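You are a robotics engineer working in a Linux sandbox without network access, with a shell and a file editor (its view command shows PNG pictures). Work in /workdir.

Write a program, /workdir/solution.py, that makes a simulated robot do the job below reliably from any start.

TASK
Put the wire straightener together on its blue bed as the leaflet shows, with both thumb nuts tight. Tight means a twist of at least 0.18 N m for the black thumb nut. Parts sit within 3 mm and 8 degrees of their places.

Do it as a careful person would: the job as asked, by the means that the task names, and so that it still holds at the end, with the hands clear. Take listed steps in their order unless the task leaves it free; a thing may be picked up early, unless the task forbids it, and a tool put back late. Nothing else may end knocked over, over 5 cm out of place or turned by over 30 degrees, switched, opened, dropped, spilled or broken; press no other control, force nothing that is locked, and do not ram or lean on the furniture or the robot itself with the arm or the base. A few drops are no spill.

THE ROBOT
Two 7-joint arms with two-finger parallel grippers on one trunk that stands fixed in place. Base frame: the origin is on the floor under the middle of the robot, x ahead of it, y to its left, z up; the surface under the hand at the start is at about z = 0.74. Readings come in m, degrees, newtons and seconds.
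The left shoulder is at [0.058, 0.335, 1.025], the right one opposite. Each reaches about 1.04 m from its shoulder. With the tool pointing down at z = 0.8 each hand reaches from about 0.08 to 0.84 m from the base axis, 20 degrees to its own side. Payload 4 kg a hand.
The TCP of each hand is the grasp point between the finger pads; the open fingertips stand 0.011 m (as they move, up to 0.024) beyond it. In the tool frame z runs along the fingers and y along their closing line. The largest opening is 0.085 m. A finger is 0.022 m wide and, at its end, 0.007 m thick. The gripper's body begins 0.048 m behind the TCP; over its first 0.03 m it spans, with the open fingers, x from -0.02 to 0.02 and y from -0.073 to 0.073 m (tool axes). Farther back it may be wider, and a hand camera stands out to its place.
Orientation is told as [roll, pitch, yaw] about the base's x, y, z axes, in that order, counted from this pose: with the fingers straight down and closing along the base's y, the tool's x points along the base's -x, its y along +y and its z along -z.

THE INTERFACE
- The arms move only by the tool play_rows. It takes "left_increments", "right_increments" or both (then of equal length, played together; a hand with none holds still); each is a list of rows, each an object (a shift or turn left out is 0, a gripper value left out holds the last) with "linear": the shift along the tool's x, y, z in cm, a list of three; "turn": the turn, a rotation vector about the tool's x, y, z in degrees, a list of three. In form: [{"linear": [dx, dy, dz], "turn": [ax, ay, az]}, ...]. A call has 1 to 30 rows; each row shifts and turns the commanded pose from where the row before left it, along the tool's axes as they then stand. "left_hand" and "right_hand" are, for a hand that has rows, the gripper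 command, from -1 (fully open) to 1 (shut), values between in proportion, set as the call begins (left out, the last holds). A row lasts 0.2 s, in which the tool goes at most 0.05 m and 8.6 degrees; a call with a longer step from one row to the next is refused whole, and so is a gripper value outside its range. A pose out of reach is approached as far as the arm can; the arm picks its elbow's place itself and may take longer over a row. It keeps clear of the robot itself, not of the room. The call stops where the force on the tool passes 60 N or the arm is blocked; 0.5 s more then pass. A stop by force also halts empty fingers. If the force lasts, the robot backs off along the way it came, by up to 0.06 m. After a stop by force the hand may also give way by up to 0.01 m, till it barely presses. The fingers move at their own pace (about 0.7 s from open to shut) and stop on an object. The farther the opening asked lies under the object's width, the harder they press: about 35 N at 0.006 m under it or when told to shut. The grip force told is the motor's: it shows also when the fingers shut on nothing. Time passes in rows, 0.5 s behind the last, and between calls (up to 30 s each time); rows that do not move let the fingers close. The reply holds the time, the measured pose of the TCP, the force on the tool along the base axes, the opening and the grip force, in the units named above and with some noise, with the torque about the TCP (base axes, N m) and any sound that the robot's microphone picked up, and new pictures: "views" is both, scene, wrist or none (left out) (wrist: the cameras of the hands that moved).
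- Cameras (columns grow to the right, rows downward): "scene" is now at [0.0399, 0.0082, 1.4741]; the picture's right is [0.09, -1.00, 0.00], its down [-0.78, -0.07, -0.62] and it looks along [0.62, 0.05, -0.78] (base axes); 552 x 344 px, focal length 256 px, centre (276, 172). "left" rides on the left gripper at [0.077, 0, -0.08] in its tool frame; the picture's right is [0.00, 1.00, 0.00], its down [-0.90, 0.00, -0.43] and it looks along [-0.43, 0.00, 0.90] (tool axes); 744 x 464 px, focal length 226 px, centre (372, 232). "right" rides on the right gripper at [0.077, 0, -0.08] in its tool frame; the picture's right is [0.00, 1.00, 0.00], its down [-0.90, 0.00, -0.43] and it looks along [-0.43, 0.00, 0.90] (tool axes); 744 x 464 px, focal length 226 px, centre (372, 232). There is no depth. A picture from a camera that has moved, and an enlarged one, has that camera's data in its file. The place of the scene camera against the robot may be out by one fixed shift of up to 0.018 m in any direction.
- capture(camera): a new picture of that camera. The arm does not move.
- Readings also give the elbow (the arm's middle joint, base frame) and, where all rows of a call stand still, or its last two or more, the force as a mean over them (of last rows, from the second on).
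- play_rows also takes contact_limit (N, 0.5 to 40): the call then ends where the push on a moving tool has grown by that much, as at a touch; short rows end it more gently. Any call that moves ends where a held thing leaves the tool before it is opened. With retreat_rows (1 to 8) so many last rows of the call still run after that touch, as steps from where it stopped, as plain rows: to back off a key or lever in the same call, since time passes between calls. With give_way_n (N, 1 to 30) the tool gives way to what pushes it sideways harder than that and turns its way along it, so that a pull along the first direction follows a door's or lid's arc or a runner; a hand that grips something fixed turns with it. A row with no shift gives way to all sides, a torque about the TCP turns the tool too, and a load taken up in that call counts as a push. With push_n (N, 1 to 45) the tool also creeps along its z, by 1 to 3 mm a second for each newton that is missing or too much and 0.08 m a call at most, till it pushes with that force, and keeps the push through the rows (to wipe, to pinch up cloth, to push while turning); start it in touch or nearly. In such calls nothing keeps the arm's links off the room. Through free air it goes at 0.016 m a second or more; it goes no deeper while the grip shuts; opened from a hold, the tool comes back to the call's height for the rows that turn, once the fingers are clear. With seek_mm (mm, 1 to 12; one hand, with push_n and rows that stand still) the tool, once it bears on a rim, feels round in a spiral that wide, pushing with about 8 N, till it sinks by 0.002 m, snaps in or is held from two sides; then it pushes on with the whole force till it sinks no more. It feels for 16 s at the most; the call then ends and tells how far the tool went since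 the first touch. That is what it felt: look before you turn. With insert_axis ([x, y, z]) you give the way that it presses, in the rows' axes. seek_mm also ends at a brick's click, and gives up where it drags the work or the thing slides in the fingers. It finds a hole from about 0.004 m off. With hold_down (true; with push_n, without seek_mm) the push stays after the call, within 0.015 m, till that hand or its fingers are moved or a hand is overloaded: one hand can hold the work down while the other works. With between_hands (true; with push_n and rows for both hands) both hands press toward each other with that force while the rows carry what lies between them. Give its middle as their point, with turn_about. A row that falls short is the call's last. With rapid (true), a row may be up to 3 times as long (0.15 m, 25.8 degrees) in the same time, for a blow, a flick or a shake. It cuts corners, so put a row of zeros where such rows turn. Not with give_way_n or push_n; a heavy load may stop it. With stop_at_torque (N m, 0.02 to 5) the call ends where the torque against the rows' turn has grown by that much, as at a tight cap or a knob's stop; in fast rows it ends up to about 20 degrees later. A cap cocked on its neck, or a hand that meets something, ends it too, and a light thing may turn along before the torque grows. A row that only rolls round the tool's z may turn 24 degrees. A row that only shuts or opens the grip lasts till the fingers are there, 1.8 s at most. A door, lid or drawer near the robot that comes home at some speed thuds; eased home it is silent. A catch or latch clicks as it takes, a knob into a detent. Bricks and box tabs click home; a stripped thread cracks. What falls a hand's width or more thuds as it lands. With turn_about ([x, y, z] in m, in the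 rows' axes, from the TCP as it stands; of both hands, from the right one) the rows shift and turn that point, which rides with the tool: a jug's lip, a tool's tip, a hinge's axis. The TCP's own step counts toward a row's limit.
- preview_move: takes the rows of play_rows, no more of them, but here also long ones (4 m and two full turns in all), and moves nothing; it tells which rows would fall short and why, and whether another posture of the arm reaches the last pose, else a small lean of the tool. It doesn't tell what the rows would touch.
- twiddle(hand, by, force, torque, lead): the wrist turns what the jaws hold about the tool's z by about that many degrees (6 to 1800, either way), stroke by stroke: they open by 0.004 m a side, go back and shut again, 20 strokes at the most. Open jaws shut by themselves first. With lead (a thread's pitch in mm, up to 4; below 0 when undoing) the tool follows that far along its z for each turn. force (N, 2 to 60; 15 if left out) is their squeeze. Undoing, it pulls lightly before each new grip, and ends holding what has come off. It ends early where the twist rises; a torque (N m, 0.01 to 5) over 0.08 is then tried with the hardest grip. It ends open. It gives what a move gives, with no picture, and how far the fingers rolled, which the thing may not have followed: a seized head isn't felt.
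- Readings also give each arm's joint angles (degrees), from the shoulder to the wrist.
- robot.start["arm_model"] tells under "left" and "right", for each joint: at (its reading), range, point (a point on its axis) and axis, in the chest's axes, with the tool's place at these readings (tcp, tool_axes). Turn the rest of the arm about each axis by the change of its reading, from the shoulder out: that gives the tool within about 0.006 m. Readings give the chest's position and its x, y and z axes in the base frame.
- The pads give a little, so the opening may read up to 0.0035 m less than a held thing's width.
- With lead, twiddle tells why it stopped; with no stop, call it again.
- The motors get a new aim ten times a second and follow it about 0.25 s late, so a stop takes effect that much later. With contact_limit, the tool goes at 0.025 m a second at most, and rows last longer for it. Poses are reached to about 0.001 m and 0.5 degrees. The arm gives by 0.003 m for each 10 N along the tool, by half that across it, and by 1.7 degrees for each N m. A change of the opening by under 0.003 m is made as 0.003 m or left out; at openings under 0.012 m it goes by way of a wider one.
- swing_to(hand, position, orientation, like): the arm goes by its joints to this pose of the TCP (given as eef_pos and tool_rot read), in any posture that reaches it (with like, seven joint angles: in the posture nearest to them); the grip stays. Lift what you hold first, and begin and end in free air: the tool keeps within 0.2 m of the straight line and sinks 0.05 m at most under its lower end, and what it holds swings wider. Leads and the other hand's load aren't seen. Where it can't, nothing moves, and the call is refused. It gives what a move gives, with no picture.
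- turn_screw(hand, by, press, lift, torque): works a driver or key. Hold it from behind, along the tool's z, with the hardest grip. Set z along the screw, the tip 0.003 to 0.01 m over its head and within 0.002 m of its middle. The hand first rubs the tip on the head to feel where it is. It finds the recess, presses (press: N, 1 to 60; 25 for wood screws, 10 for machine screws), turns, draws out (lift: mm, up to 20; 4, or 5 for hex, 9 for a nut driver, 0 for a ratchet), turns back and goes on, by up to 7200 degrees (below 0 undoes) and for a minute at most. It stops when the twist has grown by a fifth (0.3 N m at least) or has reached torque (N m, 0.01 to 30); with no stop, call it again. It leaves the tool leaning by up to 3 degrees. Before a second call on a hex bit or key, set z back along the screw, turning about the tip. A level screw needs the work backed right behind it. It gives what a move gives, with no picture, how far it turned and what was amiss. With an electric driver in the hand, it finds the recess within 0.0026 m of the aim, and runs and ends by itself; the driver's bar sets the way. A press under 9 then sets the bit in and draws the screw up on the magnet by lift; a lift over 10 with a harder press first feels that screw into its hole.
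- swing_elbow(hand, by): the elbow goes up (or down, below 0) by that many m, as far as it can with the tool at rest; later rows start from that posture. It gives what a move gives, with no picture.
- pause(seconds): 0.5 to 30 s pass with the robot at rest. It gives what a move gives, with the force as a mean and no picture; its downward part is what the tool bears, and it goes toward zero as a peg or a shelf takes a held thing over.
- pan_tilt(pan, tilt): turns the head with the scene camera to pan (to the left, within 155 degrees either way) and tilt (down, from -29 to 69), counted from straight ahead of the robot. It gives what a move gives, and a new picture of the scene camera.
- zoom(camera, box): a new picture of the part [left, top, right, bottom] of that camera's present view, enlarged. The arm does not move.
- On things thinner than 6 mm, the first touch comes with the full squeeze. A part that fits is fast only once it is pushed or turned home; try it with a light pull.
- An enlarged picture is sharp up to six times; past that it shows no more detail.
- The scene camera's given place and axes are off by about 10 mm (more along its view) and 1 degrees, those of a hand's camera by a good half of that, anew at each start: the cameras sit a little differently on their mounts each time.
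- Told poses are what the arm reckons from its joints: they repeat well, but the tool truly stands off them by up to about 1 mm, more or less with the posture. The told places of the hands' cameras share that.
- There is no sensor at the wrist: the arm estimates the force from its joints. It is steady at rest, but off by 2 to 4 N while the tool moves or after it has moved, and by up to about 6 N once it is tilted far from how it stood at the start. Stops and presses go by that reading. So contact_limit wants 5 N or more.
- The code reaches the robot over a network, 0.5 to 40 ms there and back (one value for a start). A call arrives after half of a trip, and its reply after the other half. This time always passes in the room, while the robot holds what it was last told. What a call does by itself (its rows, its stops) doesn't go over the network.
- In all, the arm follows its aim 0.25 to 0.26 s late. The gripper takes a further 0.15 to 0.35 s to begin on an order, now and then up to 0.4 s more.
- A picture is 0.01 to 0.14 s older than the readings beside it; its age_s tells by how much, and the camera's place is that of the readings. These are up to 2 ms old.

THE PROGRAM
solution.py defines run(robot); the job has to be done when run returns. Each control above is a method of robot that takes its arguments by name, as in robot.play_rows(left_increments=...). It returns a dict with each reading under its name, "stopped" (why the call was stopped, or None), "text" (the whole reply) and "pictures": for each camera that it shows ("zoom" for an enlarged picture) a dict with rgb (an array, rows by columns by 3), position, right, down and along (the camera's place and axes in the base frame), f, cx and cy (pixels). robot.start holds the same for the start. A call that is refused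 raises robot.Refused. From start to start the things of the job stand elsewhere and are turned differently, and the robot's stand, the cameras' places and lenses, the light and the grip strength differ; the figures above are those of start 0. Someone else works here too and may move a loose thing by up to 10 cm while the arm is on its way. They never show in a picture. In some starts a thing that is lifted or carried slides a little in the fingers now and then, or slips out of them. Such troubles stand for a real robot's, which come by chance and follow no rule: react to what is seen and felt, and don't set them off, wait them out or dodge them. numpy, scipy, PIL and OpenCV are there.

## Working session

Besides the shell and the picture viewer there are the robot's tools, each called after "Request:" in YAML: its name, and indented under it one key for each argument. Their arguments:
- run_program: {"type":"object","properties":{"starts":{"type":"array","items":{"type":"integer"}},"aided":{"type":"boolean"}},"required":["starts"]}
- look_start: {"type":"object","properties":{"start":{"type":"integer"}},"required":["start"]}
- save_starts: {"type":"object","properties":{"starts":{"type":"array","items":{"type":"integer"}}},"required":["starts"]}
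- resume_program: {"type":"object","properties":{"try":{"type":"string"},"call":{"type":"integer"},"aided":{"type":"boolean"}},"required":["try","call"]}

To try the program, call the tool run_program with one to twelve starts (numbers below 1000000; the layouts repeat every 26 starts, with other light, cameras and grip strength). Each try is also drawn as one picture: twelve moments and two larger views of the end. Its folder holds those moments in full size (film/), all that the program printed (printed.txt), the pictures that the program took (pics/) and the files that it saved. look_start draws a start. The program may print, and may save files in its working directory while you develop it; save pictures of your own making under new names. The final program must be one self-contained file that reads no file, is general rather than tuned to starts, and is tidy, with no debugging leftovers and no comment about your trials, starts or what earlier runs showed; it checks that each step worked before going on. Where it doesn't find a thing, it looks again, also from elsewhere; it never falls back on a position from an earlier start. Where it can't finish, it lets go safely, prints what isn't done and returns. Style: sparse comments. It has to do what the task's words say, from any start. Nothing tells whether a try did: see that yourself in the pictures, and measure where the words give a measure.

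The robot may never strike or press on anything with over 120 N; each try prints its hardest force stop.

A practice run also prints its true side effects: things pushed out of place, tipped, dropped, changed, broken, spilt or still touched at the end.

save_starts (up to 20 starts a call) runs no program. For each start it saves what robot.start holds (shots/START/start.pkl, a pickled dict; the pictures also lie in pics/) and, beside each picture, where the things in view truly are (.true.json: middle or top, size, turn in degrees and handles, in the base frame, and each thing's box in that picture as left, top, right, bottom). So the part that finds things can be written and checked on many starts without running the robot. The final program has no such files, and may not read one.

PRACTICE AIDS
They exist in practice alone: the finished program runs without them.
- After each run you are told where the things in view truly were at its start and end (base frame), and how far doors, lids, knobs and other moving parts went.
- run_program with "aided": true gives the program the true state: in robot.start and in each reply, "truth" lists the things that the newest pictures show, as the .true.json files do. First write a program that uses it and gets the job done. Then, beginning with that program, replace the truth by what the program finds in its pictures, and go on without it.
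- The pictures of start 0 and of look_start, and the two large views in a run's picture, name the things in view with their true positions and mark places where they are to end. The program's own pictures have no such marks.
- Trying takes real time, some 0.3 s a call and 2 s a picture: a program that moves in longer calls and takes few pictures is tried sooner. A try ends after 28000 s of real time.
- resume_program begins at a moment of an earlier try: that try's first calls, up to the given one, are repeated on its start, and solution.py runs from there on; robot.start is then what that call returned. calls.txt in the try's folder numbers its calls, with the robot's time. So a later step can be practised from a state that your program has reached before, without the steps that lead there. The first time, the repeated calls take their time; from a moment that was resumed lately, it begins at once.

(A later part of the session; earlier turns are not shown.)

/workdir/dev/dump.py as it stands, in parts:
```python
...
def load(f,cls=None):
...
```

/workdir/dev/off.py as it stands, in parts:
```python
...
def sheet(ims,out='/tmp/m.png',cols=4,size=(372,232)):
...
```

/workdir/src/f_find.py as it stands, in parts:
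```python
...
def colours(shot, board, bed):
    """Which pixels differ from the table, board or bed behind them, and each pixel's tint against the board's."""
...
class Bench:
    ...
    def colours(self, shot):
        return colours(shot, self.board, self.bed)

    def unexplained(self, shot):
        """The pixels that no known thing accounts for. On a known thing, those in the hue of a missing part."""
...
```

```bash
cd /workdir && cat src/g_plan.py src/h_scout.py
```

```text
# ---------------------------------------------------------------- grips

# The ways to grip each part: the axis that the fingers close along, the width, and the box that their pads touch.
FACES = {
    "block": [(1, 20, (-18, 0, 0), (18, 0, 10)), (0, 36, (0, -10, 0), (0, 10, 10))],
    "bar": [(0, 7, (0, -40, 0), (0, 40, 26)), (1, 80, (-3.5, 0, 0), (3.5, 0, 26)), (2, 26, (-3.5, -40, 13), (3.5, 40, 13))],
    "spacer": [(1, 16, (0, 0, 0.6), (0, 0, 9.4)), (2, 10, (-6, -6, 5), (6, 6, 5))],
    "roller": [(1, 32, (0, 0, 0.6), (0, 0, 13.4)), (2, 14, (-12, -12, 7), (12, 12, 7))],
    "guide": [(0, 20, (0, -6, 0), (0, 6, 30)), (1, 12, (-10, 0, 0), (10, 0, 30)), (2, 30, (-10, -6, 15), (10, 6, 15))],
    "plate": [(0, 56, (0, -94, 0), (0, 94, 6))],
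    "nut": [(1, 26, (0, 0, 4.2), (0, 0, 15.4)), (2, 16, (-6, -6, 8), (6, 6, 8))],
}
# The directions that may point up when a part is set down to be taken anew.
RESTS = {"block": (EZ, EX, -EX, EY, -EY), "bar": (EZ, EX), "guide": (EZ, -EZ, EX, EY), "plate": (EZ,),
         "spacer": (EZ, EX), "roller": (EZ, EX), "nut": (EZ, EX)}
# From ample to tight: the gap at each open finger and the room beside it (mm), and the cost.
ROOMS = [(6, 3, 0), (3.5, 2, 0.8), (2.3, 1, 2.5), (1.7, 0, 8)]
# How far above its seat a part may be let go, to slide down its pin (mm).
RELEASES = {"spacer": (0, 10), "roller": (0, 5)}
REGRIP_COST = 6

Hold = collections.namedtuple("Hold", "arm tool width gap")
Move = collections.namedtuple("Move", "cost pick put at final")


def grips_on(kind, axis, width, low, high):
    low, high, closing = np.array(low, float), np.array(high, float), np.eye(3)[axis]
    middle, ahead = (low + high) / 2, EX if axis == 2 else -EZ
    patch = np.array(list(itertools.product(*(np.linspace(a, b, int(min((b - a) / 0.4, 40)) + 1) for a, b in zip(low, high)))))
    pitches = np.add.outer((-90, 0, 90, 180), (0, 10, 20, 30, 39, 51, 60, 70, 80)).ravel()
    pitches = [0] if kind in ROUND and axis == 2 else pitches[pitches < 90] if kind in FLIPPABLE else pitches
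    sideways = (0, -18, 18, -34, 34) if kind == "plate" else (0, -3.7, 3.7, -6, 6, -9, 9)
    for sign, pitch, aside, depth in itertools.product((1, -1)[:1 + (kind == "block")], pitches, sideways, range(-4, 12)):
        z = rot(closing * pitch * DEG) @ ahead
        axes = np.c_[np.cross(sign * closing, z), sign * closing, z]
        on_pad = (patch - middle) @ axes - (aside, 0, depth)
        held = on_pad[(np.abs(on_pad[:, 0]) < 10.3) & (on_pad[:, 2] < -0.5)]
        spread = np.ptp(held, axis=0) if len(held) else np.zeros(3)
        if np.linalg.norm(spread) < 2.3 or spread[2] < 2 and axis < 2 and kind not in ROUND or depth > 5 and depth % 2:
            continue
        lever = held[:, 0].mean() + aside
        cost = (5 / np.linalg.norm(spread)) ** 3 + (2 / (0.5 - held[:, 2].mean())) ** 2 + (lever / 22) ** 2 + 0.2 * (aside != 0)
        tool = pose((middle + axes @ (aside, 0, depth - finger_tip(width))) * MM, axes)
        yield tool, width, cost
        if aside == 0 or kind == "plate":
            for skew in (-7, 7) if kind not in ROUND and abs(pitch) <= 30 else ():
                yield about(tool, middle * MM, rot(np.cross(closing, ahead) * skew * DEG)), width, cost + 2


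@functools.cache
def grips(kind):
    """Tool poses in a part's frame, with the widths between the fingers and how poorly they hold."""
    points, found = SHAPES[kind].points[::3], []
    for face in FACES[kind]:
        body = gripper_shape(face[1])
        body.boxes = body.boxes[4:]
        found += [grip for grip in grips_on(kind, *face) if body.distance(apply(inv(grip[0]), points)).min() > 3 * MM]
    return tuple(np.array(column) for column in zip(*found))


def approach(tools):
    """The way in: as near straight down as the pads allow."""
    closing = tools[..., :3, 1]
    return unit(closing * closing[..., 2:] - EZ)


def room_for(tools, width, terrain, under=0.9):
    """For each tool pose the widest gap to which the terrain lets the fingers open (mm), and how cramped they are."""
    gaps, costs = np.zeros(len(tools)), np.full(len(tools), np.inf)
    backed = tools.copy()
    backed[:, :3, 3] -= 0.012 * approach(tools)
    shut = gripper_skin(width)[0]
    for gap, beside, cost in ROOMS:
        fingers, body = gripper_skin(round(width + 2 * gap))
        left = np.flatnonzero((gaps == 0) & (width + 2 * gap < FULL_OPENING))
        clear = np.full(len(tools), np.inf)
        for poses, points, margin, extra in ((tools, shut[shut[:, 2] == shut[:, 2].max()][::5], beside, 0),
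                                             (tools, np.vstack([fingers, shut]), beside, 0),
                                             (backed, fingers, beside, 0), (tools, body, 2 * beside + 3, 4)):
            clear[left] = np.minimum(clear[left], -terrain.sunk(poses[left], points, margin) / MM - extra)
            left = left[clear[left] > under]
        gaps[left], costs[left] = gap, cost + np.maximum(2.2 - clear[left], 0) ** 2
    return gaps, costs


class Holds:
    """What each grip on a part at a pose costs each arm, over all the part's symmetries."""

    def __init__(self, arms, kind, at, terrain, steepest, extra=0):
        table, self.widths, _ = grips(kind)
        self.arms, self.tools = arms, (at @ symmetries(kind))[:, None] @ table
        lean, slant = angle(self.tools[..., :3, 2], -EZ), np.abs(self.tools[..., 2, 1])
        fair = (lean < steepest * DEG) & (slant < max(slant.min() + 0.14, 0.2)) & (slant < 0.65)
        costs = np.full((len(arms), *fair.shape), np.inf)
        costs[:, fair] = [arm.strain(self.tools[fair]) for arm in arms]
        self.gaps = np.zeros(fair.shape)
        for width in set(self.widths):
            some = np.isfinite(costs).any(0) & (self.widths == width)
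            self.gaps[some], cramped = room_for(self.tools[some], width, terrain)
            costs[:, some] += cramped
        costs += extra + 1.5 * (lean / (steepest * DEG)) ** 2 + 0.2 * np.minimum(lean / (10 * DEG), 1)
        self.costs, self.best = costs.min(1), costs.argmin(1)

    def hold(self, arm, grip):
        index = self.best[arm, grip], grip
        return Hold(self.arms[arm], self.tools[index], self.widths[grip], self.gaps[index])


def resting(kind, rotation, spot):
    shape = SHAPES[kind]
    return pose(spot - (rotation @ shape.middle) * (1, 1, 0) - EZ * (shape.hull @ rotation[2]).min(), rotation)


def lying(kind, ups, spot):
    """The poses in which a part can lie at a spot, with one of the directions pointing up."""
    return [resting(kind, rot(EZ * yaw * DEG) @ align(up, EZ), spot) for up in ups for yaw in range(0, 360, 30)]


def stopovers(arms, kind, spot, terrain):
    rotations = distinct(kind, np.array(lying(kind, RESTS[kind], spot))[:, :3, :3], 10 * DEG)
    return [Holds(arms, kind, resting(kind, rotation, spot), terrain, 62) for rotation in rotations]


def plan(arms, thing, seat, terrain, spots, whim):
    """The first move of the cheapest way to bring a part to its seat, if need be by way of a free spot.

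    whim scatters the costs, so that what has failed isn't tried again and again.
    """
    kind, chance = thing.kind, np.random.default_rng(round(100 * whim))
    poor, pick = grips(kind)[2], Holds(arms, kind, thing.at, terrain, 62)
    finals = [Holds(arms, kind, shifted(seat, EZ * height * MM), terrain, 32, 3 * (height > 0))
              for height in RELEASES.get(kind, (0,))]
    targets, onward = finals, np.array([put.costs for put in finals])
    for spot in spots:
        if (pick.costs + poor + onward).min() < REGRIP_COST + 1:
            break
        stops = stopovers(arms, kind, spot, terrain)
        targets, onward = finals + stops, onward[:len(finals)]
        for _ in range(3):
            rest = [stop.costs + REGRIP_COST + (stop.costs + poor + onward.min(0)).min() for stop in stops]
            onward = np.concatenate([onward[:len(finals)], rest])
        if np.isfinite(pick.costs + onward).any():
            break
    total = pick.costs + poor + onward + whim * (chance.random(len(poor)) + chance.random((len(arms), 1)))
    target, arm, grip = np.unravel_index(total.argmin(), total.shape)
    pick, put = pick.hold(arm, grip), targets[target].hold(arm, grip)
    return Move(total.min(), pick, put, put.tool @ inv(pick.tool) @ thing.at, target < len(finals))


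# ---------------------------------------------------------------- looking round

# Where wide pictures are taken: places across the board and along it, from its middle.
ON_BOARD, ROUND_BOARD = ((0,), (0, 0.3, -0.3)), ((-0.25, 0.1), (-0.5, -0.17, 0.17, 0.5))


class Trouble(Exception):
    pass


def around(point, radius):
    return point + radius * np.array(list(itertools.product((-1, 1), (-1, 1), (-0.3, 0.3))))


def overhead(tools, rays):
    """Prefers sight lines straight down, with the camera on the robot's side of the hand."""
    return (angle(rays, -EZ) / (15 * DEG)) ** 2 + 5 * tools[:, 0, 0]


def afresh(shots, target):
    """Rates sight lines by how much they add to the pictures at hand."""
    def wish(tools, rays):
        alike = sum(np.exp(-(angle(rays, target - shot.eye) / (35 * DEG)) ** 2) for shot in shots)
        return 5 * alike + (angle(rays, -EZ) / (50 * DEG)) ** 4
    return wish


def telling(shots, thing):
    """Rates sight lines on a part: fresh ones, and for a guide those that meet its drilled face."""
    def wish(tools, rays):
        return afresh(shots, thing.centre)(tools, rays) - 6 * (thing.kind == "guide") * np.abs(rays @ thing.at[:3, 1])
    return wish


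class Scout(Bench):
    """Moves the hand cameras about to learn where things are."""

    def __init__(self, robot):
        super().__init__()
        readings = dict(robot.start)
        self.arms = [Arm(robot, name, readings) for name in HANDS]
        self.parked, self.datum = set(), None

    def park(self, arm):
        if arm not in self.parked:
            self.parked.add(arm)
            goal = pose(arm.shoulder + (0.33, 0.17 * arm.side, -0.03), aimed(-EZ, 80 * DEG * arm.side))
            arm.follow(arm.route(goal, self.skyline()))
            if arm.tangled and arm.is_at(goal, 0.05):
                log("  UNTANGLE", arm.name, arm.read("joint angles"))
                with contextlib.suppress(arm.robot.Refused):
                    arm.call("swing_to", hand=arm.name, position=goal[:3, 3].tolist(), like=arm.home,
                             orientation=[0, 0, 80 * arm.side])
                log("  ->", arm.read("joint angles"))

    def go(self, arm, goal, load=None, tolerance=5 * MM):
        """Takes a hand to a pose, with the other one out of the way; tells whether it arrived."""
        for other in self.arms:
            if other is not arm or arm.tangled and load is None:
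                self.park(other)
        self.parked.discard(arm)
        for _ in range(2):
            if arm.follow(arm.route(goal, self.skyline(), load)): break
            log("  GO", arm.name, arm.readings["stopped"], (arm.tool - goal)[:3, 3] / MM, turn_between(arm.tool, goal) / DEG, arm.read("joint angles"))
            if arm.readings["stopped"] and load is not None:
                break
        return arm.is_at(goal, tolerance)

    def face(self, target, distance, wish, arms=None):
        """Brings a camera to where it sees the target; gives its arm."""
        terrain = self.skyline()
        options = [(*arm.vantage(target, distance, terrain, wish), arm) for arm in arms or self.arms]
        cost, tool, arm = min(options, key=lambda option: option[0] + 0.5 * (option[2] in self.parked))
        if cost == np.inf:
            return None
        self.go(arm, tool)
        return arm

    def find_bed(self, arm):
        """Finds the bed, and gives the picture that shows it."""
        level = TABLE + (BOARD_SIZE[2] + BED_SIZE[2]) * MM
        for x, y in itertools.product((0.64, 0.52, 0.72), (0, 0.15, -0.15)):
            if self.face(np.array([x, y, level]), 0.35, overhead, [arm]):
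                shot = arm.snap()
                score, bed = sight_bed(shot, level)
                if score > 0.4:
                    self.move_bed(bed.at)
                    return shot
        raise Trouble("the bed is not to be seen")

    def move_bed(self, at):
        self.bed = self.bed or Thing("bed", at)
        for thing in self.fitted:
            thing.at = at @ inv(self.bed.at) @ thing.at
        self.bed.at = at

    def calibrate(self, arm):
        """Looks at the bed from several sides, to learn how the camera sits on the hand."""
        shots, sightings = [], []

        def wish(tools, rays):
            turned = sum(np.exp(-(turn_between(tools, shot.tool) / (60 * DEG)) ** 2) for shot in shots)
            return 3 * turned + 0.5 * afresh(shots, self.bed.centre)(tools, rays)

        while len(sightings) < 6 and len(shots) < 14 and self.face(self.bed.centre, 0.25, wish, [arm]):
            shots.append(arm.snap(apply(self.bed.at, self.bed.shape.hull * (1.3, 1.15, 1))))
            score, bed = lock_bed(shots[-1], self.bed.at)
            if score > 0.45:
                sightings.append((shots[-1], matches(bed, shots[-1], (), 0.4 * MM)))
        if len(sightings) < 4:
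            raise Trouble(f"the {arm.name} camera does not show the bed well enough")
        self.datum = calibrate(arm, sightings, self.bed.at)
        self.move_bed(self.datum)
        log("cal", arm.name, len(shots), self.bed.at[:3, 3] / MM)

    def map_table(self, shots):
        heading = rot(EZ * np.arctan2(self.bed.at[1, 0], self.bed.at[0, 0]))
        self.board = Thing("board", pose(self.bed.at[:3, 3] - EZ * BED_SIZE[2] * MM, heading))
        refine(self.board, shots, (30, 30, 0.01, 0.001, 0.001, 2), reaches=(25, 15, 8, 4, 2, 1))
        self.ground = map_ground(shots, self.board)

    def overlook(self, target):
        arm = self.face(target, 0.38, overhead)
        if arm and arm.opening < 80:
            arm.grip(FULL_OPENING)
        return arm and arm.snap()

    def scan(self, wide):
        """Takes stock of the parts that lie flat in a wide picture; gives the spots that it has looked at."""
        self.forget_absent(wide)
        tried, shots = [], []
        while self.lacking() and len(tried) < 24:
            fresh = [(spot, radius) for spot, radius in self.spots(wide) if angle(spot - wide.eye, -EZ) < 42 * DEG
                     and all(np.linalg.norm(spot - old) > 8 * MM for old, _ in tried)]
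            if not fresh:
                break
            spot, radius = fresh[0]
            tried.append(fresh[0])
            if not self.over_bed(spot):
                framing = [shot for shot in shots if shot.frames(around(spot, radius + 0.012)).all()]
                shots = framing or [wide.arm.snap(around(spot, radius + 0.025))]
                merit, thing = self.recognise(shots[:1], spot, self.lacking())
                log("  spot", spot / MM // 1, thing and thing.kind, round(merit, 2), thing and round(thing.certainty, 2))
                if merit > 0.45:
                    self.loose.append(thing)
        return tried

    def study(self, spot, radius, patience=1):
        """Looks at a doubtful spot closely and from several sides, for a part that may lie at a slant."""
        shots, blanks, arms = [], [], None
        while self.lacking() and len(shots) < 3 and len(blanks) < patience:
            if not (arm := self.face(spot, 0.2, afresh(shots + blanks, spot), arms)):
                return
            arms, shot = [arm], arm.snap(around(spot, radius + 0.035))
            if shots:
                shots.append(shot)
                flat, slanted = (self.recognise(shots, spot, self.lacking(), tumbled) for tumbled in (False, True))
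                merit, thing = best_of([(1.05 * flat[0], flat[1]), slanted])
                log("  study", len(shots), spot / MM // 1, flat[1] and flat[1].kind, flat[0], slanted[1] and slanted[1].kind, slanted[0], thing and angle(thing.at[:3, 2], EZ) / DEG)
                if merit > (0.55 if len(shots) < 3 else 0.3):
                    return self.loose.append(thing)
                if merit < 0.12:
                    return
            elif near := [entry for entry in self.spots(shot) if np.linalg.norm(entry[0] - spot) < radius + 0.015]:
                (spot, radius), shots = near[0], [shot]
            else:
                log("  blank", spot / MM // 1)
                blanks.append(shot)

    def resolve(self, doubts, near, studied):
        """Studies the doubtful spots, the likeliest first, for as long as parts are missing."""
        def unlikelihood(doubt):
            return self.astray(doubt[0]) / 0.05 + np.linalg.norm(doubt[0] - near) / 0.3 - min(doubt[1], 0.015) / 0.01

        for spot, radius in sorted(doubts, key=unlikelihood):
            if not self.accounts_for(spot) and all(np.linalg.norm(spot - old) > 0.015 for old in studied):
                studied.append(spot)
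                self.study(spot, radius)

    def stations(self, across, along):
        return [apply(self.board.at, (x, y, 0)) for x in across for y in along]

    def sweep(self, stations, near, studied):
        doubts = []
        for station in sorted(stations, key=lambda station: np.linalg.norm(station - near)):
            if self.lacking() and (wide := self.overlook(station)):
                doubts += self.scan(wide)
        self.resolve(doubts, near, studied)

    def search(self, near):
        """Looks for missing parts: first near a place, then all over the board, then on the table round it."""
        near, studied = np.r_[near[:2], self.board.at[2, 3]], []
        if wide := self.overlook(near):
            self.resolve([doubt for doubt in self.scan(wide) if np.linalg.norm(doubt[0] - near) < 0.2], near, studied)
        if self.over_bed(near, 0.02):
            self.study(near + 0.04 * EZ, 0.05, 3)
        self.sweep(self.stations(*ON_BOARD), near, studied)
        self.sweep(self.stations(*ROUND_BOARD), near, studied)

    def survey(self):
        self.map_table([self.find_bed(self.arms[1])])
        for arm in self.arms[::-1]:
            self.calibrate(arm)
        wides, doubts, studied = [], [], []
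        for station in self.stations(*ON_BOARD):
            if wide := self.overlook(station):
                wides.append(wide)
                self.map_table(wides)
                doubts += self.scan(wide)
        self.resolve(doubts, self.bed.centre, studied)
        self.sweep(self.stations(*ROUND_BOARD), self.bed.centre, studied)
        for plate in (thing for thing in self.loose if thing.kind == "plate"):
            supports = [Thing("support", plate.at @ pose((0, y, 0))) for y in (-0.055, 0.055)]
            self.ground = Terrain(self.ground, supports).layers[0]
```

```bash
cd /workdir && cat src/i_job.py; cat dev/t_drop.py; cat dev/lg.sh; cat dev/dump.py dev/off.py
```

```text
# ---------------------------------------------------------------- the job

# Each seat on the bed, in the leaflet's order, and how far above it the part first meets its pin or walls (mm).
Step = collections.namedtuple("Step", "kind place entry")
STEPS = [
    *(Step("block", (-22.6, y, 0), 5) for y in (-25, 25)),
    Step("bar", (-45.2, 0, 0), 10),
    *(Step("spacer", (x, y, 0), 26) for x, y in PINS),
    *(Step("roller", (x, y, 10), 16) for x, y in PINS),
    *(Step("roller", (-16.4, y, 10), 16) for y in (-25, 25)),
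    *(Step("guide", (0, y, 0), 9) for y in (-110, 110)),
    Step("plate", (0, 0, POST_TOP), 16),
    *(Step("nut", (x, y, 37.5), 5) for x, y in POSTS),
]
PLATE_TOP, THREAD_PITCH = POST_TOP + 6, 1.0
SNUG, FIRM = 0.3, 0.42  # N m


class Load:
    """A part in the fingers, with its pose in the tool frame."""

    def __init__(self, hold, thing, held):
        self.arm, self.width, self.gap, self.thing, self.held = hold.arm, hold.width, hold.gap, thing, held

    @property
    def present(self):
        return self.arm.holds(self.width)

    def tool_for(self, at):
        return at @ inv(self.held)

    def measure(self, shot, others):
        """Finds how the part sits between the fingers; tells whether it could be made out."""
        thing, axes, expected = self.thing, shot.tool[:3, :3], shot.tool @ self.held
        thing.at = expected
        score = refine(thing, [shot], (1.5, 0.5, 1.2, 2, 3, 2), others, axes=axes)
        if score < 0.45 or np.linalg.norm(thing.centre - apply(expected, thing.shape.middle)) > 2 * MM:
            pinch, tries = apply(shot.tool, EZ * (finger_tip(self.width) - 4) * MM), [(score + 0.03, thing.at)]
            for sink, swing in itertools.product((0, 2, 4, 7, 10), (0, -8, 8, -18, 18, -30, 30)):
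                thing.at = shifted(about(expected, pinch, rot(axes[:, 1] * swing * DEG)), -EZ * sink * MM)
                tries.append((refine(thing, [shot], (1.5, 0.5, 3, 2, 8, 2), others, axes=axes), thing.at))
            log("  SLID?", score, best_of(tries)[0])
            score, thing.at = best_of(tries)
        log("  in hand", round(score, 2), (thing.centre - apply(expected, thing.shape.middle)) @ axes / MM, rotvec(thing.at @ inv(expected)) @ axes / DEG)
        if score > 0.3:
            self.held = inv(shot.tool) @ thing.at
        return score > 0.3


class Job(Scout):
    def __init__(self, robot):
        super().__init__(robot)
        self.load, self.tight = None, set()

    def seat(self, step):
        return self.bed.at @ pose(np.array(step.place) * MM)

    def candidates(self, step):
        """The loose parts for a seat: first any that lies on the bed, then those on the seat's side."""
        for attempt in range(3):
            parts = sorted((thing for thing in self.loose if thing.kind == step.kind), key=lambda thing: thing.centre[1])
            if parts:
                rank = sum(other.kind == step.kind and other not in self.seats
                           and self.seat(other)[1, 3] < self.seat(step)[1, 3] for other in STEPS)
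                return sorted(parts, key=lambda thing: (not self.over_bed(thing.centre), abs(parts.index(thing) - rank)))
            if attempt == 1:
                self.loose = []
            if attempt < 2:
                self.search(self.bed.centre)
        raise Trouble(f"no {step.kind} is to be found")

    def look_again(self, thing):
        """Finds a part anew that isn't as it was thought to be."""
        if thing in self.loose:
            self.loose.remove(thing)
        self.study(thing.centre, thing.shape.radius)
        self.search(thing.centre)

    def read_hole(self, guide):
        """Looks at a guide's drilled face, to tell which end is its top."""
        shots = []
        while abs(guide.certainty) < 0.2 and len(shots) < 2 and (arm := self.face(guide.centre, 0.18, telling(shots, guide))):
            shots.append(arm.snap(around(guide.centre, 0.04)))
            if not self.refit(guide, shots[-1]):
                return self.look_again(guide)
        guide.certainty = max(guide.certainty, 0.2)

    def take(self, thing, hold):
        """Picks a part up, unless things turn out not to be as thought."""
        arm, way, grip = hold.arm, approach(hold.tool), inv(thing.at) @ hold.tool
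        if not self.go(arm, shifted(hold.tool, -0.05 * way), tolerance=0.02):
            return
        arm.grip(hold.width + 26)
        if not self.refit(thing, arm.snap(around(thing.centre, thing.shape.radius + 0.015))):
            return self.look_again(thing)
        if thing.kind == "guide" and thing.certainty < 0.2:
            return
        tools = thing.at @ symmetries(thing.kind) @ grip
        tool = tools[turn_between(tools, hold.tool).argmin()]
        (gap,), _ = room_for(tool[None], hold.width, self.terrain(thing), 0.5)
        log("  shift", (tool - hold.tool)[:3, 3] / MM, turn_between(tool, hold.tool) / DEG, "gap", gap)
        if not gap or turn_between(tool, hold.tool) > 8 * DEG or arm.strain(tool[None])[0] == np.inf:
            return

        arm.grip(hold.width + 2 * gap)
        fingers = apply(tool, gripper_skin(hold.width)[0])
        above = shifted(tool, -way * np.clip(thing.hull[:, 2].max() - fingers[:, 2].min() + 3 * MM, 5 * MM, 0.04))
        if arm.move(above, 0.01, contact_limit=10):
            arm.move(tool, 0.004, contact_limit=10)
        self.loose.remove(thing)
        miss = (inv(arm.tool) @ tool)[:3, 3]
        if np.linalg.norm(miss) < 2.5 * MM:
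            arm.grip(0)
            log("  shut", miss / MM, arm.opening, hold.width, arm.read("contact_force"), arm.read("grasp_force"))
            if arm.holds(hold.width):
                self.load = Load(hold._replace(gap=gap), thing, shifted(inv(grip), miss * (1, 0, 1)))
                return
            arm.grip(hold.width + 2 * gap)
        log("  MISSED", miss / MM, arm.readings["stopped"])
        arm.move(shifted(tool, -0.05 * way))
        self.look_again(thing)

    def carry(self, at):
        """Brings the held part to a pose; tells whether it got there."""
        load = self.load
        points = apply(load.held, np.vstack([load.thing.shape.hull, load.thing.shape.points]))
        return self.go(load.arm, load.tool_for(at), points) and load.present

    def let_go(self):
        load, self.load = self.load, None
        load.arm.grip(load.width + 2 * load.gap)
        load.arm.move(shifted(load.arm.aim, -0.045 * approach(load.arm.aim)), 0.012)

    def lose(self):
        """Looks for the part that has slipped from the fingers."""
        arm, self.load = self.load.arm, None
        log("  LOST", arm.tool[:3, 3] / MM)
        arm.grip(30)
        self.search(arm.tool[:3, 3])

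    def free_places(self):
        """Poses on free spots in which the held part can be set down, the best first."""
        load, kind = self.load, self.load.thing.kind
        rests = np.array([at for spot in self.free_spots(kind) for at in lying(kind, UPS[kind], spot)])
        rests = (rests[:, None] @ symmetries(kind)[::2 if kind in ROUND else 1]).reshape(-1, 4, 4)
        lifts = np.repeat([0, 3, 6, 12], len(rests))
        places = np.tile(rests, (4, 1, 1))
        places[:, 2, 3] += lifts * MM
        tools = places @ inv(load.held)
        cost = load.arm.strain(tools) + lifts + (angle(tools[:, :3, 2], -EZ) / (30 * DEG)) ** 2
        cost += 0.2 * turn_between(tools, load.arm.tool) + 3 * np.linalg.norm((tools - load.arm.tool)[:, :3, 3], axis=1)
        some = np.isfinite(cost)
        cost[some] += np.minimum(room_for(tools[some], load.width, self.terrain())[1], 50)
        return places[cost.argsort()]

    def set_down(self, at=None):
        """Puts the held part down on the board or the table, and looks how it came to lie."""
        load, arm, thing = self.load, self.load.arm, self.load.thing
        for attempt in range(4):
            if not load.present:
                return self.lose()
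            if attempt or at is None:
                at = self.free_places()[attempt]
            if self.carry(shifted(at, 0.012 * EZ)):
                load.measure(arm.snap(around(at[:3, 3], thing.shape.radius + 0.02)), self.things)
                if room_for(load.tool_for(at)[None], load.width, self.terrain(), -1)[0][0]:
                    break
        arm.move(shifted(load.tool_for(at), -0.5 * MM * EZ), 0.002, contact_limit=6)
        log("  down", (arm.tool @ load.held - at)[:3, 3] / MM, arm.readings["stopped"] and arm.readings["stopped"][:30])
        self.let_go()
        thing.at, thing.tumbled = at, False
        self.loose.append(thing)
        if not self.refit(thing, arm.snap(around(thing.centre, thing.shape.radius + 0.02))):
            self.look_again(thing)

    def track_bed(self, shot, others):
        """Finds the bed's place as this picture shows it; tells whether the bed is there."""
        bed, others = Thing("bed", self.datum), [*self.fitted, *others]
        score = refine(bed, [shot], (1, 1, 0.05, 0.02, 0.02, 0.3), others, (2.5, 1.5, 1, 0.7, 0.4))
        log("  bed", round(score, 2), (bed.at - self.datum)[:3, 3] / MM)
        self.move_bed(bed.at if score > 0.35 else self.datum)
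        return score > 0.35

    def lower(self, goal, entry):
        """Lets the held part down to a tool pose, feeling for the way in if it catches; tells whether it's in."""
        def short():
            return (arm.tool - goal)[2, 3] / MM

        arm = self.load.arm
        arm.move(shifted(goal, EZ * (entry + 3) * MM))
        arm.move(shifted(goal, -EZ * (3 if self.load.thing.kind == "nut" else 1) * MM), 0.003, contact_limit=8)
        log("  short", (arm.tool - goal)[:3, 3] / MM, arm.read("contact_force"), "gap", self.load.gap, arm.readings["stopped"] and arm.readings["stopped"][20:60])
        if 2.5 < short() < entry + 3 and self.load.present:
            arm.play([{}] * 3, push_n=10, seek_mm=2.5, insert_axis=(-arm.tool[2, :3]).tolist())
            log("  SEEK", (arm.tool - goal)[:3, 3] / MM, arm.read("contact_force"), arm.readings["stopped"] and arm.readings["stopped"][20:60])
        return short() < max(2.5, entry - 10)

    def insert(self, step, move):
        """Brings the held part to its seat and checks it there."""
        load, arm, thing = self.load, self.load.arm, self.load.thing
        play = 1.4 * MM * (step.kind == "block")  # a block goes in behind its stop and is then pushed up to it
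        place = shifted(inv(self.bed.at) @ move.at, -EX * play)
        entry = step.entry + step.place[2] - (apply(place, thing.shape.middle) - thing.shape.middle)[2] / MM
        for _ in range(3):
            arrived = self.carry(shifted(self.bed.at @ place, EZ * (entry + 7) * MM))
            shot = arrived and arm.snap(around(self.seat(step)[:3, 3] + EZ * step.entry * MM, thing.shape.radius + 0.03))
            if not load.present and np.linalg.norm((arm.tool - move.put.tool)[:2, 3]) < 0.015:
                log("  LOST at seat")
                return self.release(step)
            if not arrived:
                return self.set_down()
            measured = load.measure(shot, self.things)
            if not self.track_bed(shot, [thing]):
                self.set_down()
                self.find_bed(arm)
                return self.calibrate(arm)
            goal = load.tool_for(self.bed.at @ place)
            (gap,), _ = room_for(goal[None], load.width, self.terrain(), -0.5)
            if not (measured and gap and arm.strain(goal[None])[0] < np.inf):
                log("  NO ROOM", measured, gap)
                return self.set_down()
            load.gap = gap
            if self.lower(goal, entry) or not load.present:
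                if play and load.present:
                    arm.move(shifted(arm.aim, self.bed.at[:3, 0] * 1.5 * play))
                return self.release(step)
            log("  BLOCKED")
        self.set_down()
        self.review()

    def release(self, step):
        arm = self.load.arm
        self.let_go()
        if not self.seated(step, arm):
            self.search(self.seat(step)[:3, 3])
            self.review()

    def is_home(self, step, off):
        """Whether a part that is off its seat by this pose counts as fitted. A block must leave room for the bar."""
        x, y, z = off[:3, 3] / MM
        in_the_way = step.kind == "block" and STEPS[2] not in self.seats and x < -1.2
        return np.hypot(x, y) < 2.2 and z < 1.5 + 2.5 * (step.kind == "nut") and angle(off[:3, 2], EZ) < 5 * DEG and not in_the_way

    def seated(self, step, arm):
        """Looks whether a part sits the right way round on its seat, from up to three sides, and takes note of it."""
        thing, shots, found = Thing(step.kind, self.seat(step)), [], False
        rise = 1.5 if step.kind == "nut" else 0.3
        self.seats.pop(step, None)
        while arm and len(shots) < 3:
            shots.append(arm.snap(around(thing.centre, thing.shape.radius + 0.03)))
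            trial = Thing(step.kind, self.seat(step))
            self.track_bed(shots[-1], [trial])
            trial.at = self.seat(step)
            score = refine(trial, shots[-1:], (1, 1, rise, 1, 1, 2), self.things, (1.2, 0.7, 0.4))
            off = inv(self.seat(step)) @ trial.at
            if score > 0.5 and self.is_home(step, off):
                found, thing.at = True, trial.at
                thing.certainty += evidence(trial, shots[-1:], self.things)
            log("  seated", step.kind, round(score, 2), round(thing.certainty, 2), off[:3, 3] / MM, rotvec(off) / DEG)
            if found and abs(thing.certainty) > 0.15:
                break
            arm = len(shots) < 3 and self.face(thing.centre, 0.18, telling(shots, thing))
        if found and thing.certainty > -0.15:
            self.seats[step] = thing
        return step in self.seats

    def review(self):
        """Checks the fitted parts that nothing covers or holds; gives the steps that have come undone."""
        undone = []
        for index, step in enumerate(STEPS[:-3]):
            if step in self.seats:
                centre, later = self.seats[step].centre, [self.seats[s] for s in STEPS[index + 1:] if s in self.seats]
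                if not any(other.hides(centre[None], centre + EZ)[0] for other in later + self.loose):
                    arm = self.face(centre, 0.2, telling([], self.seats[step]))
                    if arm and not self.seated(step, arm):
                        undone.append(step)
        log("  REVIEW", [step.kind for step in undone])
        return undone

    def choose(self, step, whim):
        """The next part to move and its move. A part of another kind that lies on the bed is cleared away first."""
        strays = [thing for thing in self.loose if thing.kind != step.kind and self.over_bed(thing.centre)]
        for thing in strays or self.candidates(step):
            if thing.kind == "guide" and thing.certainty < 0.2:
                self.read_hole(thing)
                if thing not in self.loose:
                    return None, None
            spots = self.free_spots(thing.kind)
            goal = resting(thing.kind, self.bed.at[:3, :3], spots[0]) if strays else self.seat(step)
            move = plan(self.arms, thing, goal, self.terrain(thing), spots, whim)
            log(thing.kind, step.place, "t", self.arms[0].readings["time"], "at", thing.centre / MM // 1, move.pick.arm.name, "cost", move.cost, move.final, "lean", angle(move.pick.tool[:3, 2], -EZ) // DEG, angle(move.put.tool[:3, 2], -EZ) // DEG)
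            if move.cost < np.inf:
                return thing, move._replace(final=move.final and not strays)
            if self.over_bed(thing.centre):
                break
        return thing, None

    def advance(self, step, whim):
        """Makes one move toward getting a part onto its seat."""
        thing, move = self.choose(step, whim)
        if move:
            self.take(thing, move.pick)
        elif thing:
            self.jostle(thing, whim)
            self.look_again(thing)
        if self.load and move.final:
            self.insert(step, move)
        elif self.load:
            self.set_down(move.at)

    def jostle(self, thing, whim):
        log("  JOSTLE")

    def nut_height(self, step, arm):
        """Measures from the side how far a nut stands above the plate (mm); gives None if it isn't on its stud."""
        nut, shots = self.seats.pop(step), []
        while arm:
            shots.append(arm.snap(around(nut.centre, 0.05)))
            self.track_bed(shots[-1], [nut])
            trials = [Thing("nut", self.bed.at @ pose(np.array([*step.place[:2], PLATE_TOP + z]) * MM)) for z in range(10)]
            slack = (0.15, 0.15, 1, 0.3, 0.3, 1)
            score, trial = best_of((refine(t, shots[-1:], slack, self.things, (1, 0.6, 0.4)), t) for t in trials)
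            log("  nut height", score, (inv(self.bed.at) @ trial.at)[2, 3] / MM - PLATE_TOP)
            if score > 0.45:
                self.seats[step] = trial
                return (inv(self.bed.at) @ trial.at)[2, 3] / MM - PLATE_TOP
            arm = len(shots) < 4 and self.face(nut.centre, 0.18, afresh(shots, nut.centre))
        return None

    def tighten(self, step):
        """Screws a nut down till it turns no more and is seen to sit on the plate."""
        def tools():
            stud = apply(self.bed.at, np.array([*step.place[:2], 0]) * MM)
            spot = (*stud[:2], self.seats[step].at[2, 3] + (7 + finger_tip(26)) * MM)
            return np.array([pose(spot, aimed(rot(EY * -lean * DEG) @ -EZ, spin * DEG))
                             for lean in (0, 3, 6) for spin in range(0, 360, 10)])

        costs = np.array([arm.strain(tools()) + (arm.posture(tools())[2] / (90 * DEG)) ** 2 for arm in self.arms])
        costs += (angle(tools()[:, :3, 2], -EZ) / DEG) ** 2
        side, choice = np.unravel_index(costs.argmin(), costs.shape)
        arm, firm = self.arms[side], False
        log("tighten", arm.name, costs.min(), arm.readings["time"])
        for _ in range(7):
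            self.go(arm, shifted(tools()[choice], 0.02 * EZ))
            arm.grip(40)
            height = self.nut_height(step, arm)
            if height is None:
                return
            if firm and height < 1.5:
                return self.tight.add(step)
            if not self.go(arm, shifted(tools()[choice], 0.02 * EZ)):
                return
            if not arm.move(tools()[choice], 0.004, contact_limit=10):
                log("  NOT THERE", (arm.tool - tools()[choice])[:3, 3] / MM)
            elif firm:  # it has bound before reaching the plate
                log("  UNDO")
                arm.call("twiddle", hand=arm.name, by=-360, lead=-THREAD_PITCH, force=40)
                firm = False
            else:
                reply = arm.call("twiddle", hand=arm.name, by=1800, lead=THREAD_PITCH, torque=SNUG)
                log("  twiddle", reply["stopped"], reply["fingers rolled"], reply["strokes"], (arm.tool - tools()[choice])[:3, 3] / MM, arm.read("contact_force"), arm.roll / DEG, reply.get("heard"), reply["time"])
                firm = "twist" in (reply["stopped"] or "") or height < 0.5
                if firm:
                    reply = arm.call("twiddle", hand=arm.name, by=300, torque=FIRM)
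                    log("  firm", reply["stopped"], reply["fingers rolled"], reply["strokes"], reply.get("heard"), reply["time"])
            arm.grip(40)
            arm.move(shifted(arm.aim, 0.02 * EZ))

    def pending(self, steps):
        return [step for step in steps if step not in self.seats or step.kind == "nut" and step not in self.tight]

    def assemble(self):
        self.survey()
        log("survey", self.arms[0].readings["time"], self.lacking())
        attempts = collections.Counter()
        for stage in (STEPS[:-3], STEPS):
            while steps := self.pending(stage) or self.review():
                step = steps[0]
                attempts[step] += 1
                if attempts[step] > 20:
                    raise Trouble(f"a {step.kind} could not be fitted")
                if step in self.seats:
                    self.tighten(step)
                else:
                    self.advance(step, 0.7 * max(attempts[step] - 3, 0))

    def withdraw(self):
        if self.load:
            self.set_down()
        for arm in self.arms:
            self.park(arm)


def run(robot):
    job = Job(robot)
    try:
        job.assemble()
    except (Trouble, robot.Refused) as trouble:
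        print("Stopped:", trouble)
        print("Not fitted:", ", ".join(step.kind for step in STEPS if step not in job.seats) or "none")
        print("Nuts not tight:", len(POSTS) - len(job.tight))
    job.withdraw()
    log("END", job.arms[0].readings["time"])


import pickle
SEED, DROPS = @SEED@, @DROPS@
def pack(shot):
    return dict(rgb=shot.rgb, told=shot.told, f=shot.f, principal=shot.principal, hand=shot.arm.name, opening=shot.opening_then,
                mount=shot.arm.mount, bracket=shot.arm.bracket, truth=shot.truth)
_snap = Arm.snap
def snap2(self, points=None):
    shot = _snap(self, points)
    shot.truth, shot.opening_then = self.readings.get("truth"), self.opening
    return shot
Arm.snap = snap2
def thing_data(t):
    return (t.kind, t.at, t.tumbled, t.certainty)


class Dropper(Job):
    count = 0
    def state(self):
        return dict(bed=self.bed.at, board=self.board.at, loose=[thing_data(t) for t in self.loose], seats=[(STEPS.index(s), thing_data(t)) for s, t in self.seats.items()])
    def dump(self, tag, **data):
        self.count += 1
        pickle.dump(dict(self.state(), **data), open(f"d{self.count:03d}_{tag}.pk", "wb"))
        log("  dump", self.count, tag)
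    def recognise(self, shots, spot, kinds, tumbled=False):
        out = super().recognise(shots, spot, kinds, tumbled)
        if tumbled:
            self.dump("study", shots=[pack(s) for s in shots], spot=spot, kinds=kinds)
        return out
    def spots(self, shot):
        out = super().spots(shot)
        if self.dropped and not hasattr(shot, "dumped"):
            shot.dumped = True
            self.dump("spots", shots=[pack(shot)], found=out)
        return out
    def jostle(self, thing, whim):
        self.dump("jostle", thing=self.loose.index(thing), readings={k: v for k, v in self.arms[0].readings.items() if k != "pictures"})
        return super().jostle(thing, whim)
    def insert(self, step, move):
        index = STEPS.index(step)
        if index in DROPS and index not in self.dropped:
            self.dropped.add(index)
            load, arm, rng = self.load, self.load.arm, self.rng
            points = apply(load.held, np.vstack([load.thing.shape.hull, load.thing.shape.points]))
            hover = load.tool_for(shifted(move.at, EZ * (step.entry + 7) * MM))
            mode = rng.choice(["hover", "route", "anywhere"], p=(0.25, 0.45, 0.3))
            if mode == "hover":
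                hover = shifted(hover, np.r_[rng.normal(0, 1.5, 2), 0] * MM)
            elif mode == "anywhere":
                hover = shifted(hover, np.r_[(apply(self.bed.at, rng.uniform(-1, 1, 3) * (0.055, 0.11, 0)) - move.at[:3, 3])[:2], 0.02])
            for other in self.arms:
                if other is not arm:
                    self.park(other)
            self.parked.discard(arm)
            poses = arm.route(hover, self.skyline(), points)
            over = [k for k, p in enumerate(poses) if self.over_bed((p @ load.held)[:3, 3], 0.012)] or [len(poses) - 1]
            k = rng.choice(over) if mode == "route" else len(poses) - 1
            if arm.follow(poses[:k + 1]) and load.present:
                log("  FAKE DROP", mode, (inv(self.bed.at) @ arm.tool @ load.held)[:3, 3] / MM)
                arm.grip(load.width + 6)
                arm.grip(0)
                if load.present:
                    log("  still held")
                if not load.present and mode != "hover":
                    return self.lose()
        return super().insert(step, move)
    def tighten(self, step):
        self.tight.add(step)


def run(robot):
    job = Dropper(robot)
    job.dropped, job.rng = set(), np.random.default_rng([SEED, int(1e4 * robot.start["left_eef_pos"][0])])
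    try:
        job.assemble()
    except Trouble as trouble:
        print("Stopped:", trouble)
    job.withdraw()
    log("END", job.arms[0].readings["time"])
#!/bin/bash
grep -vE "^  (dump|bed|shift|in hand|short|shut)|^refit|  spot " $1/log.txt | cut -c1-${2:-130}
from off import *
KIND={'slide block':'block','white wire guide':'guide','brass spacer':'spacer','grooved roller':'roller','red setting bar':'bar','yellow keeper plate':'plate','black thumb nut':'nut'}
def mk(d):
    t=Thing(d[0],d[1],tumbled=d[2]); t.certainty=d[3]; return t
def load(f,cls=None):
    d=pickle.load(open(f,'rb'))
    B=Bench(); B.bed=Thing('bed',d['bed']); B.board=Thing('board',d['board']); B.ground[:]=B.board.hull[:,2].min()
    B.loose=[mk(t) for t in d['loose']]; B.seats={STEPS[i]:mk(t) for i,t in d['seats']}
    shots=[]
    for e in d.get('shots',()):
        s=shot_of(e,fake_arm(e)); s.truth=e['truth']; shots.append(s)
    return B,shots,d
"""offline access to the program's code and to logged shots"""
import pickle,glob,sys,os,types,numpy as np
src=''.join(open(f).read() for f in sorted(glob.glob('/workdir/src/[a-y]_*.py')))
open('/tmp/sol_%d.py'%os.getpid(),'w').write(src)
exec(compile(src,'/tmp/sol_%d.py'%os.getpid(),'exec'))
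def fake_arm(m):
    return types.SimpleNamespace(name=m['hand'],mount=m['mount'],bracket=m['bracket'],opening=85)
def shot_of(e,arm):
    arm.opening=e['opening']; T=e['told']
    return Shot(dict(rgb=e['rgb'],right=T[:3,0],down=T[:3,1],along=T[:3,2],position=T[:3,3],f=e['f'],cx=e['principal'][0]+.5,cy=e['principal'][1]+.5),arm)
def load_log(f,arms=None):
    log=pickle.load(open(f,'rb'))
    arms=arms or {e['hand']:fake_arm(e) for e in log if e['tag']=='mount'}
    for e in log:
        if 'rgb' in e: e['shot']=shot_of(e,arms[e['hand']])
    return log,arms
def draw(shot,things,others=(),color=(0,255,0),img=None):
    img=shot.rgb.copy() if img is None else img
    for t in things:
        for u,v in shot.outline(t,others)[1]: cv2.circle(img,(int(round(u*4)),int(round(v*4))),4,color,-1,cv2.LINE_AA,2)
    return img
def sheet(ims,out='/tmp/m.png',cols=4,size=(372,232)):
    W=np.zeros((size[1]*((len(ims)+cols-1)//cols),size[0]*cols,3),np.uint8)
    for k,im in enumerate(ims):
        lab=None
        if isinstance(im,tuple): im,lab=im
        im=cv2.resize(im,size,interpolation=cv2.INTER_AREA)
        if im.ndim==2: im=np.dstack([im]*3)
        if lab: cv2.putText(im,lab,(3,12),0,0.42,(255,255,0),1,cv2.LINE_AA)
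        W[k//cols*size[1]:][:size[1],k%cols*size[0]:][:,:size[0]]=im
    cv2.imwrite(out,W[...,::-1])
```

```bash
cd /workdir && cat /tmp/sub.py; ls runs | tail -8; ls runs/023_start1 | head -80 | tr '\n' ' '; dev/lg.sh runs/023_start1 | grep -n -A28 "^plate" | head -60
```

```text
def sub(f, a, b, n=1):
    f = '/workdir/' + f
    s = open(f).read()
    assert s.count(a) >= 1, (f, a)
    assert n != 1 or s.count(a) == 1, (f, a, s.count(a))
    open(f, 'w').write(s.replace(a, b))
def between(f, a, b, new):
    f = '/workdir/' + f
    s = open(f).read()
    assert s.count(a) == 1, (f, a, s.count(a))
    i = s.index(a); j = s.index(b, i) if b else len(s)
    open(f, 'w').write(s[:i] + new + s[j:])
017_start5
018_start12
019_start12
020_start12
021_start0
022_start1
023_start1
023_start2
calls.txt d001_spots.pk d002_spots.pk d003_study.pk d004_spots.pk d005_study.pk d006_spots.pk d007_spots.pk d008_study.pk d009_study.pk d010_spots.pk d011_spots.pk d012_study.pk d013_spots.pk d014_spots.pk d015_study.pk d016_study.pk d017_spots.pk d018_spots.pk d019_spots.pk d020_study.pk d021_spots.pk d022_spots.pk d023_study.pk d024_study.pk d025_spots.pk d026_jostle.pk d027_spots.pk d028_study.pk d029_spots.pk d030_spots.pk d031_study.pk d032_spots.pk d033_spots.pk d034_study.pk d035_study.pk d036_spots.pk d037_spots.pk d038_spots.pk d039_study.pk d040_spots.pk d041_spots.pk d042_spots.pk d043_study.pk d044_spots.pk d045_spots.pk d046_study.pk d047_spots.pk d048_study.pk d049_spots.pk d050_spots.pk d051_study.pk d052_spots.pk d053_spots.pk d054_spots.pk d055_spots.pk d056_spots.pk d057_study.pk d058_spots.pk d059_spots.pk d060_study.pk d061_spots.pk d062_study.pk d063_spots.pk d064_spots.pk d065_spots.pk d066_study.pk d067_spots.pk d068_study.pk d069_spots.pk d070_spots.pk d071_study.pk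 d072_spots.pk d073_spots.pk d074_spots.pk d075_study.pk d076_spots.pk d077_spots.pk d078_spots.pk d079_study.pk 139:plate (0, 0, 26.5) t 1715.4 at [800.0, -230.0, 773.0] right cost 4.35 True lean 12.0 12.0
140-  FAKE DROP anywhere [-32.66, -9.4, 68.22]
141-  LOST [670.9, 49.3, 865.9]
142-  study 2 [657.0, 96.0, 782.0] None 0.0 None 0.0 None
143-  blank [742.0, 34.0, 782.0]
144-  study 2 [738.0, 98.0, 782.0] None 0.0 None 0.0 None
145-  study 2 [736.0, -5.0, 782.0] None 0.0 None 0.0 None
146-  blank [740.0, 155.0, 782.0]
147-  study 2 [637.0, 29.0, 764.0] plate 0.01 plate 0.01 16.45
148-  blank [653.0, 125.0, 764.0]
149-  study 2 [653.0, 29.0, 764.0] None 0.0 None 0.0 None
150-  blank [687.0, -145.0, 764.0]
151-  study 2 [747.0, 170.0, 782.0] None 0.0 None 0.0 None
152-  study 2 [742.0, 174.0, 782.0] None 0.0 None 0.0 None
153-  blank [653.0, 80.0, 764.0]
154-  blank [670.0, 167.0, 782.0]
155-  study 2 [782.0, -177.0, 764.0] None 0.0 None 0.0 None
156-  study 2 [739.0, -32.0, 782.0] None 0.0 None 0.0 None
157-  blank [756.0, -281.0, 764.0]
158-  study 2 [799.0, -286.0, 764.0] None 0.0 None 0.0 None
159-  blank [731.0, -208.0, 764.0]
160-  blank [714.0, 130.0, 782.0]
161-  study 2 [795.0, -175.0, 764.0] None 0.0 None 0.0 None
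162-  blank [771.0, -176.0, 764.0]
163-  blank [889.0, -161.0, 747.0]
164-  study 2 [652.0, -513.0, 747.0] None 0.0 None 0.0 None
165-  study 2 [614.0, -457.0, 747.0] None 0.0 None 0.0 None
166-  study 2 [678.0, -531.0, 747.0] None 0.0 None 0.0 None
167-  study 2 [656.0, 8.0, 767.0] None 0.0 None 0.0 None
```

```bash
cd /workdir/dev && cat > /tmp/v1.py <<'E'
from dump import *
ims=[]
for n in (41,42,44,45):
    f=glob.glob(f'/workdir/runs/023_start1/d{n:03d}_*.pk')[0]
    B,shots,d=load(f)
    s=shots[0]
    fo,ti=B.colours(s)
    ims+= [(s.rgb,str(n)), fo.astype(np.uint8)*255, B.unexplained(s).astype(np.uint8)*255]
    if n==41: print([t for t in s.truth if 'plate' in t['name']])
sheet(ims,'/tmp/m.png',3,(496,310))
E
PYTHONPATH=. python3 /tmp/v1.py
```

```text
Traceback (most recent call last):
  File "/tmp/v1.py", line 1, in <module>
    from dump import *
  File "/workdir/dev/dump.py", line 1, in <module>
    from off import *
  File "/workdir/dev/off.py", line 5, in <module>
    exec(compile(src,'/tmp/sol_%d.py'%os.getpid(),'exec'))
    ~~~~^^^^^^^^^^^^^^^^^^^^^^^^^^^^^^^^^^^^^^^^^^^^^^^^^^
  File "/tmp/sol_5150.py", line 11, in <module>
    import cv2
ModuleNotFoundError: No module named 'cv2'
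```

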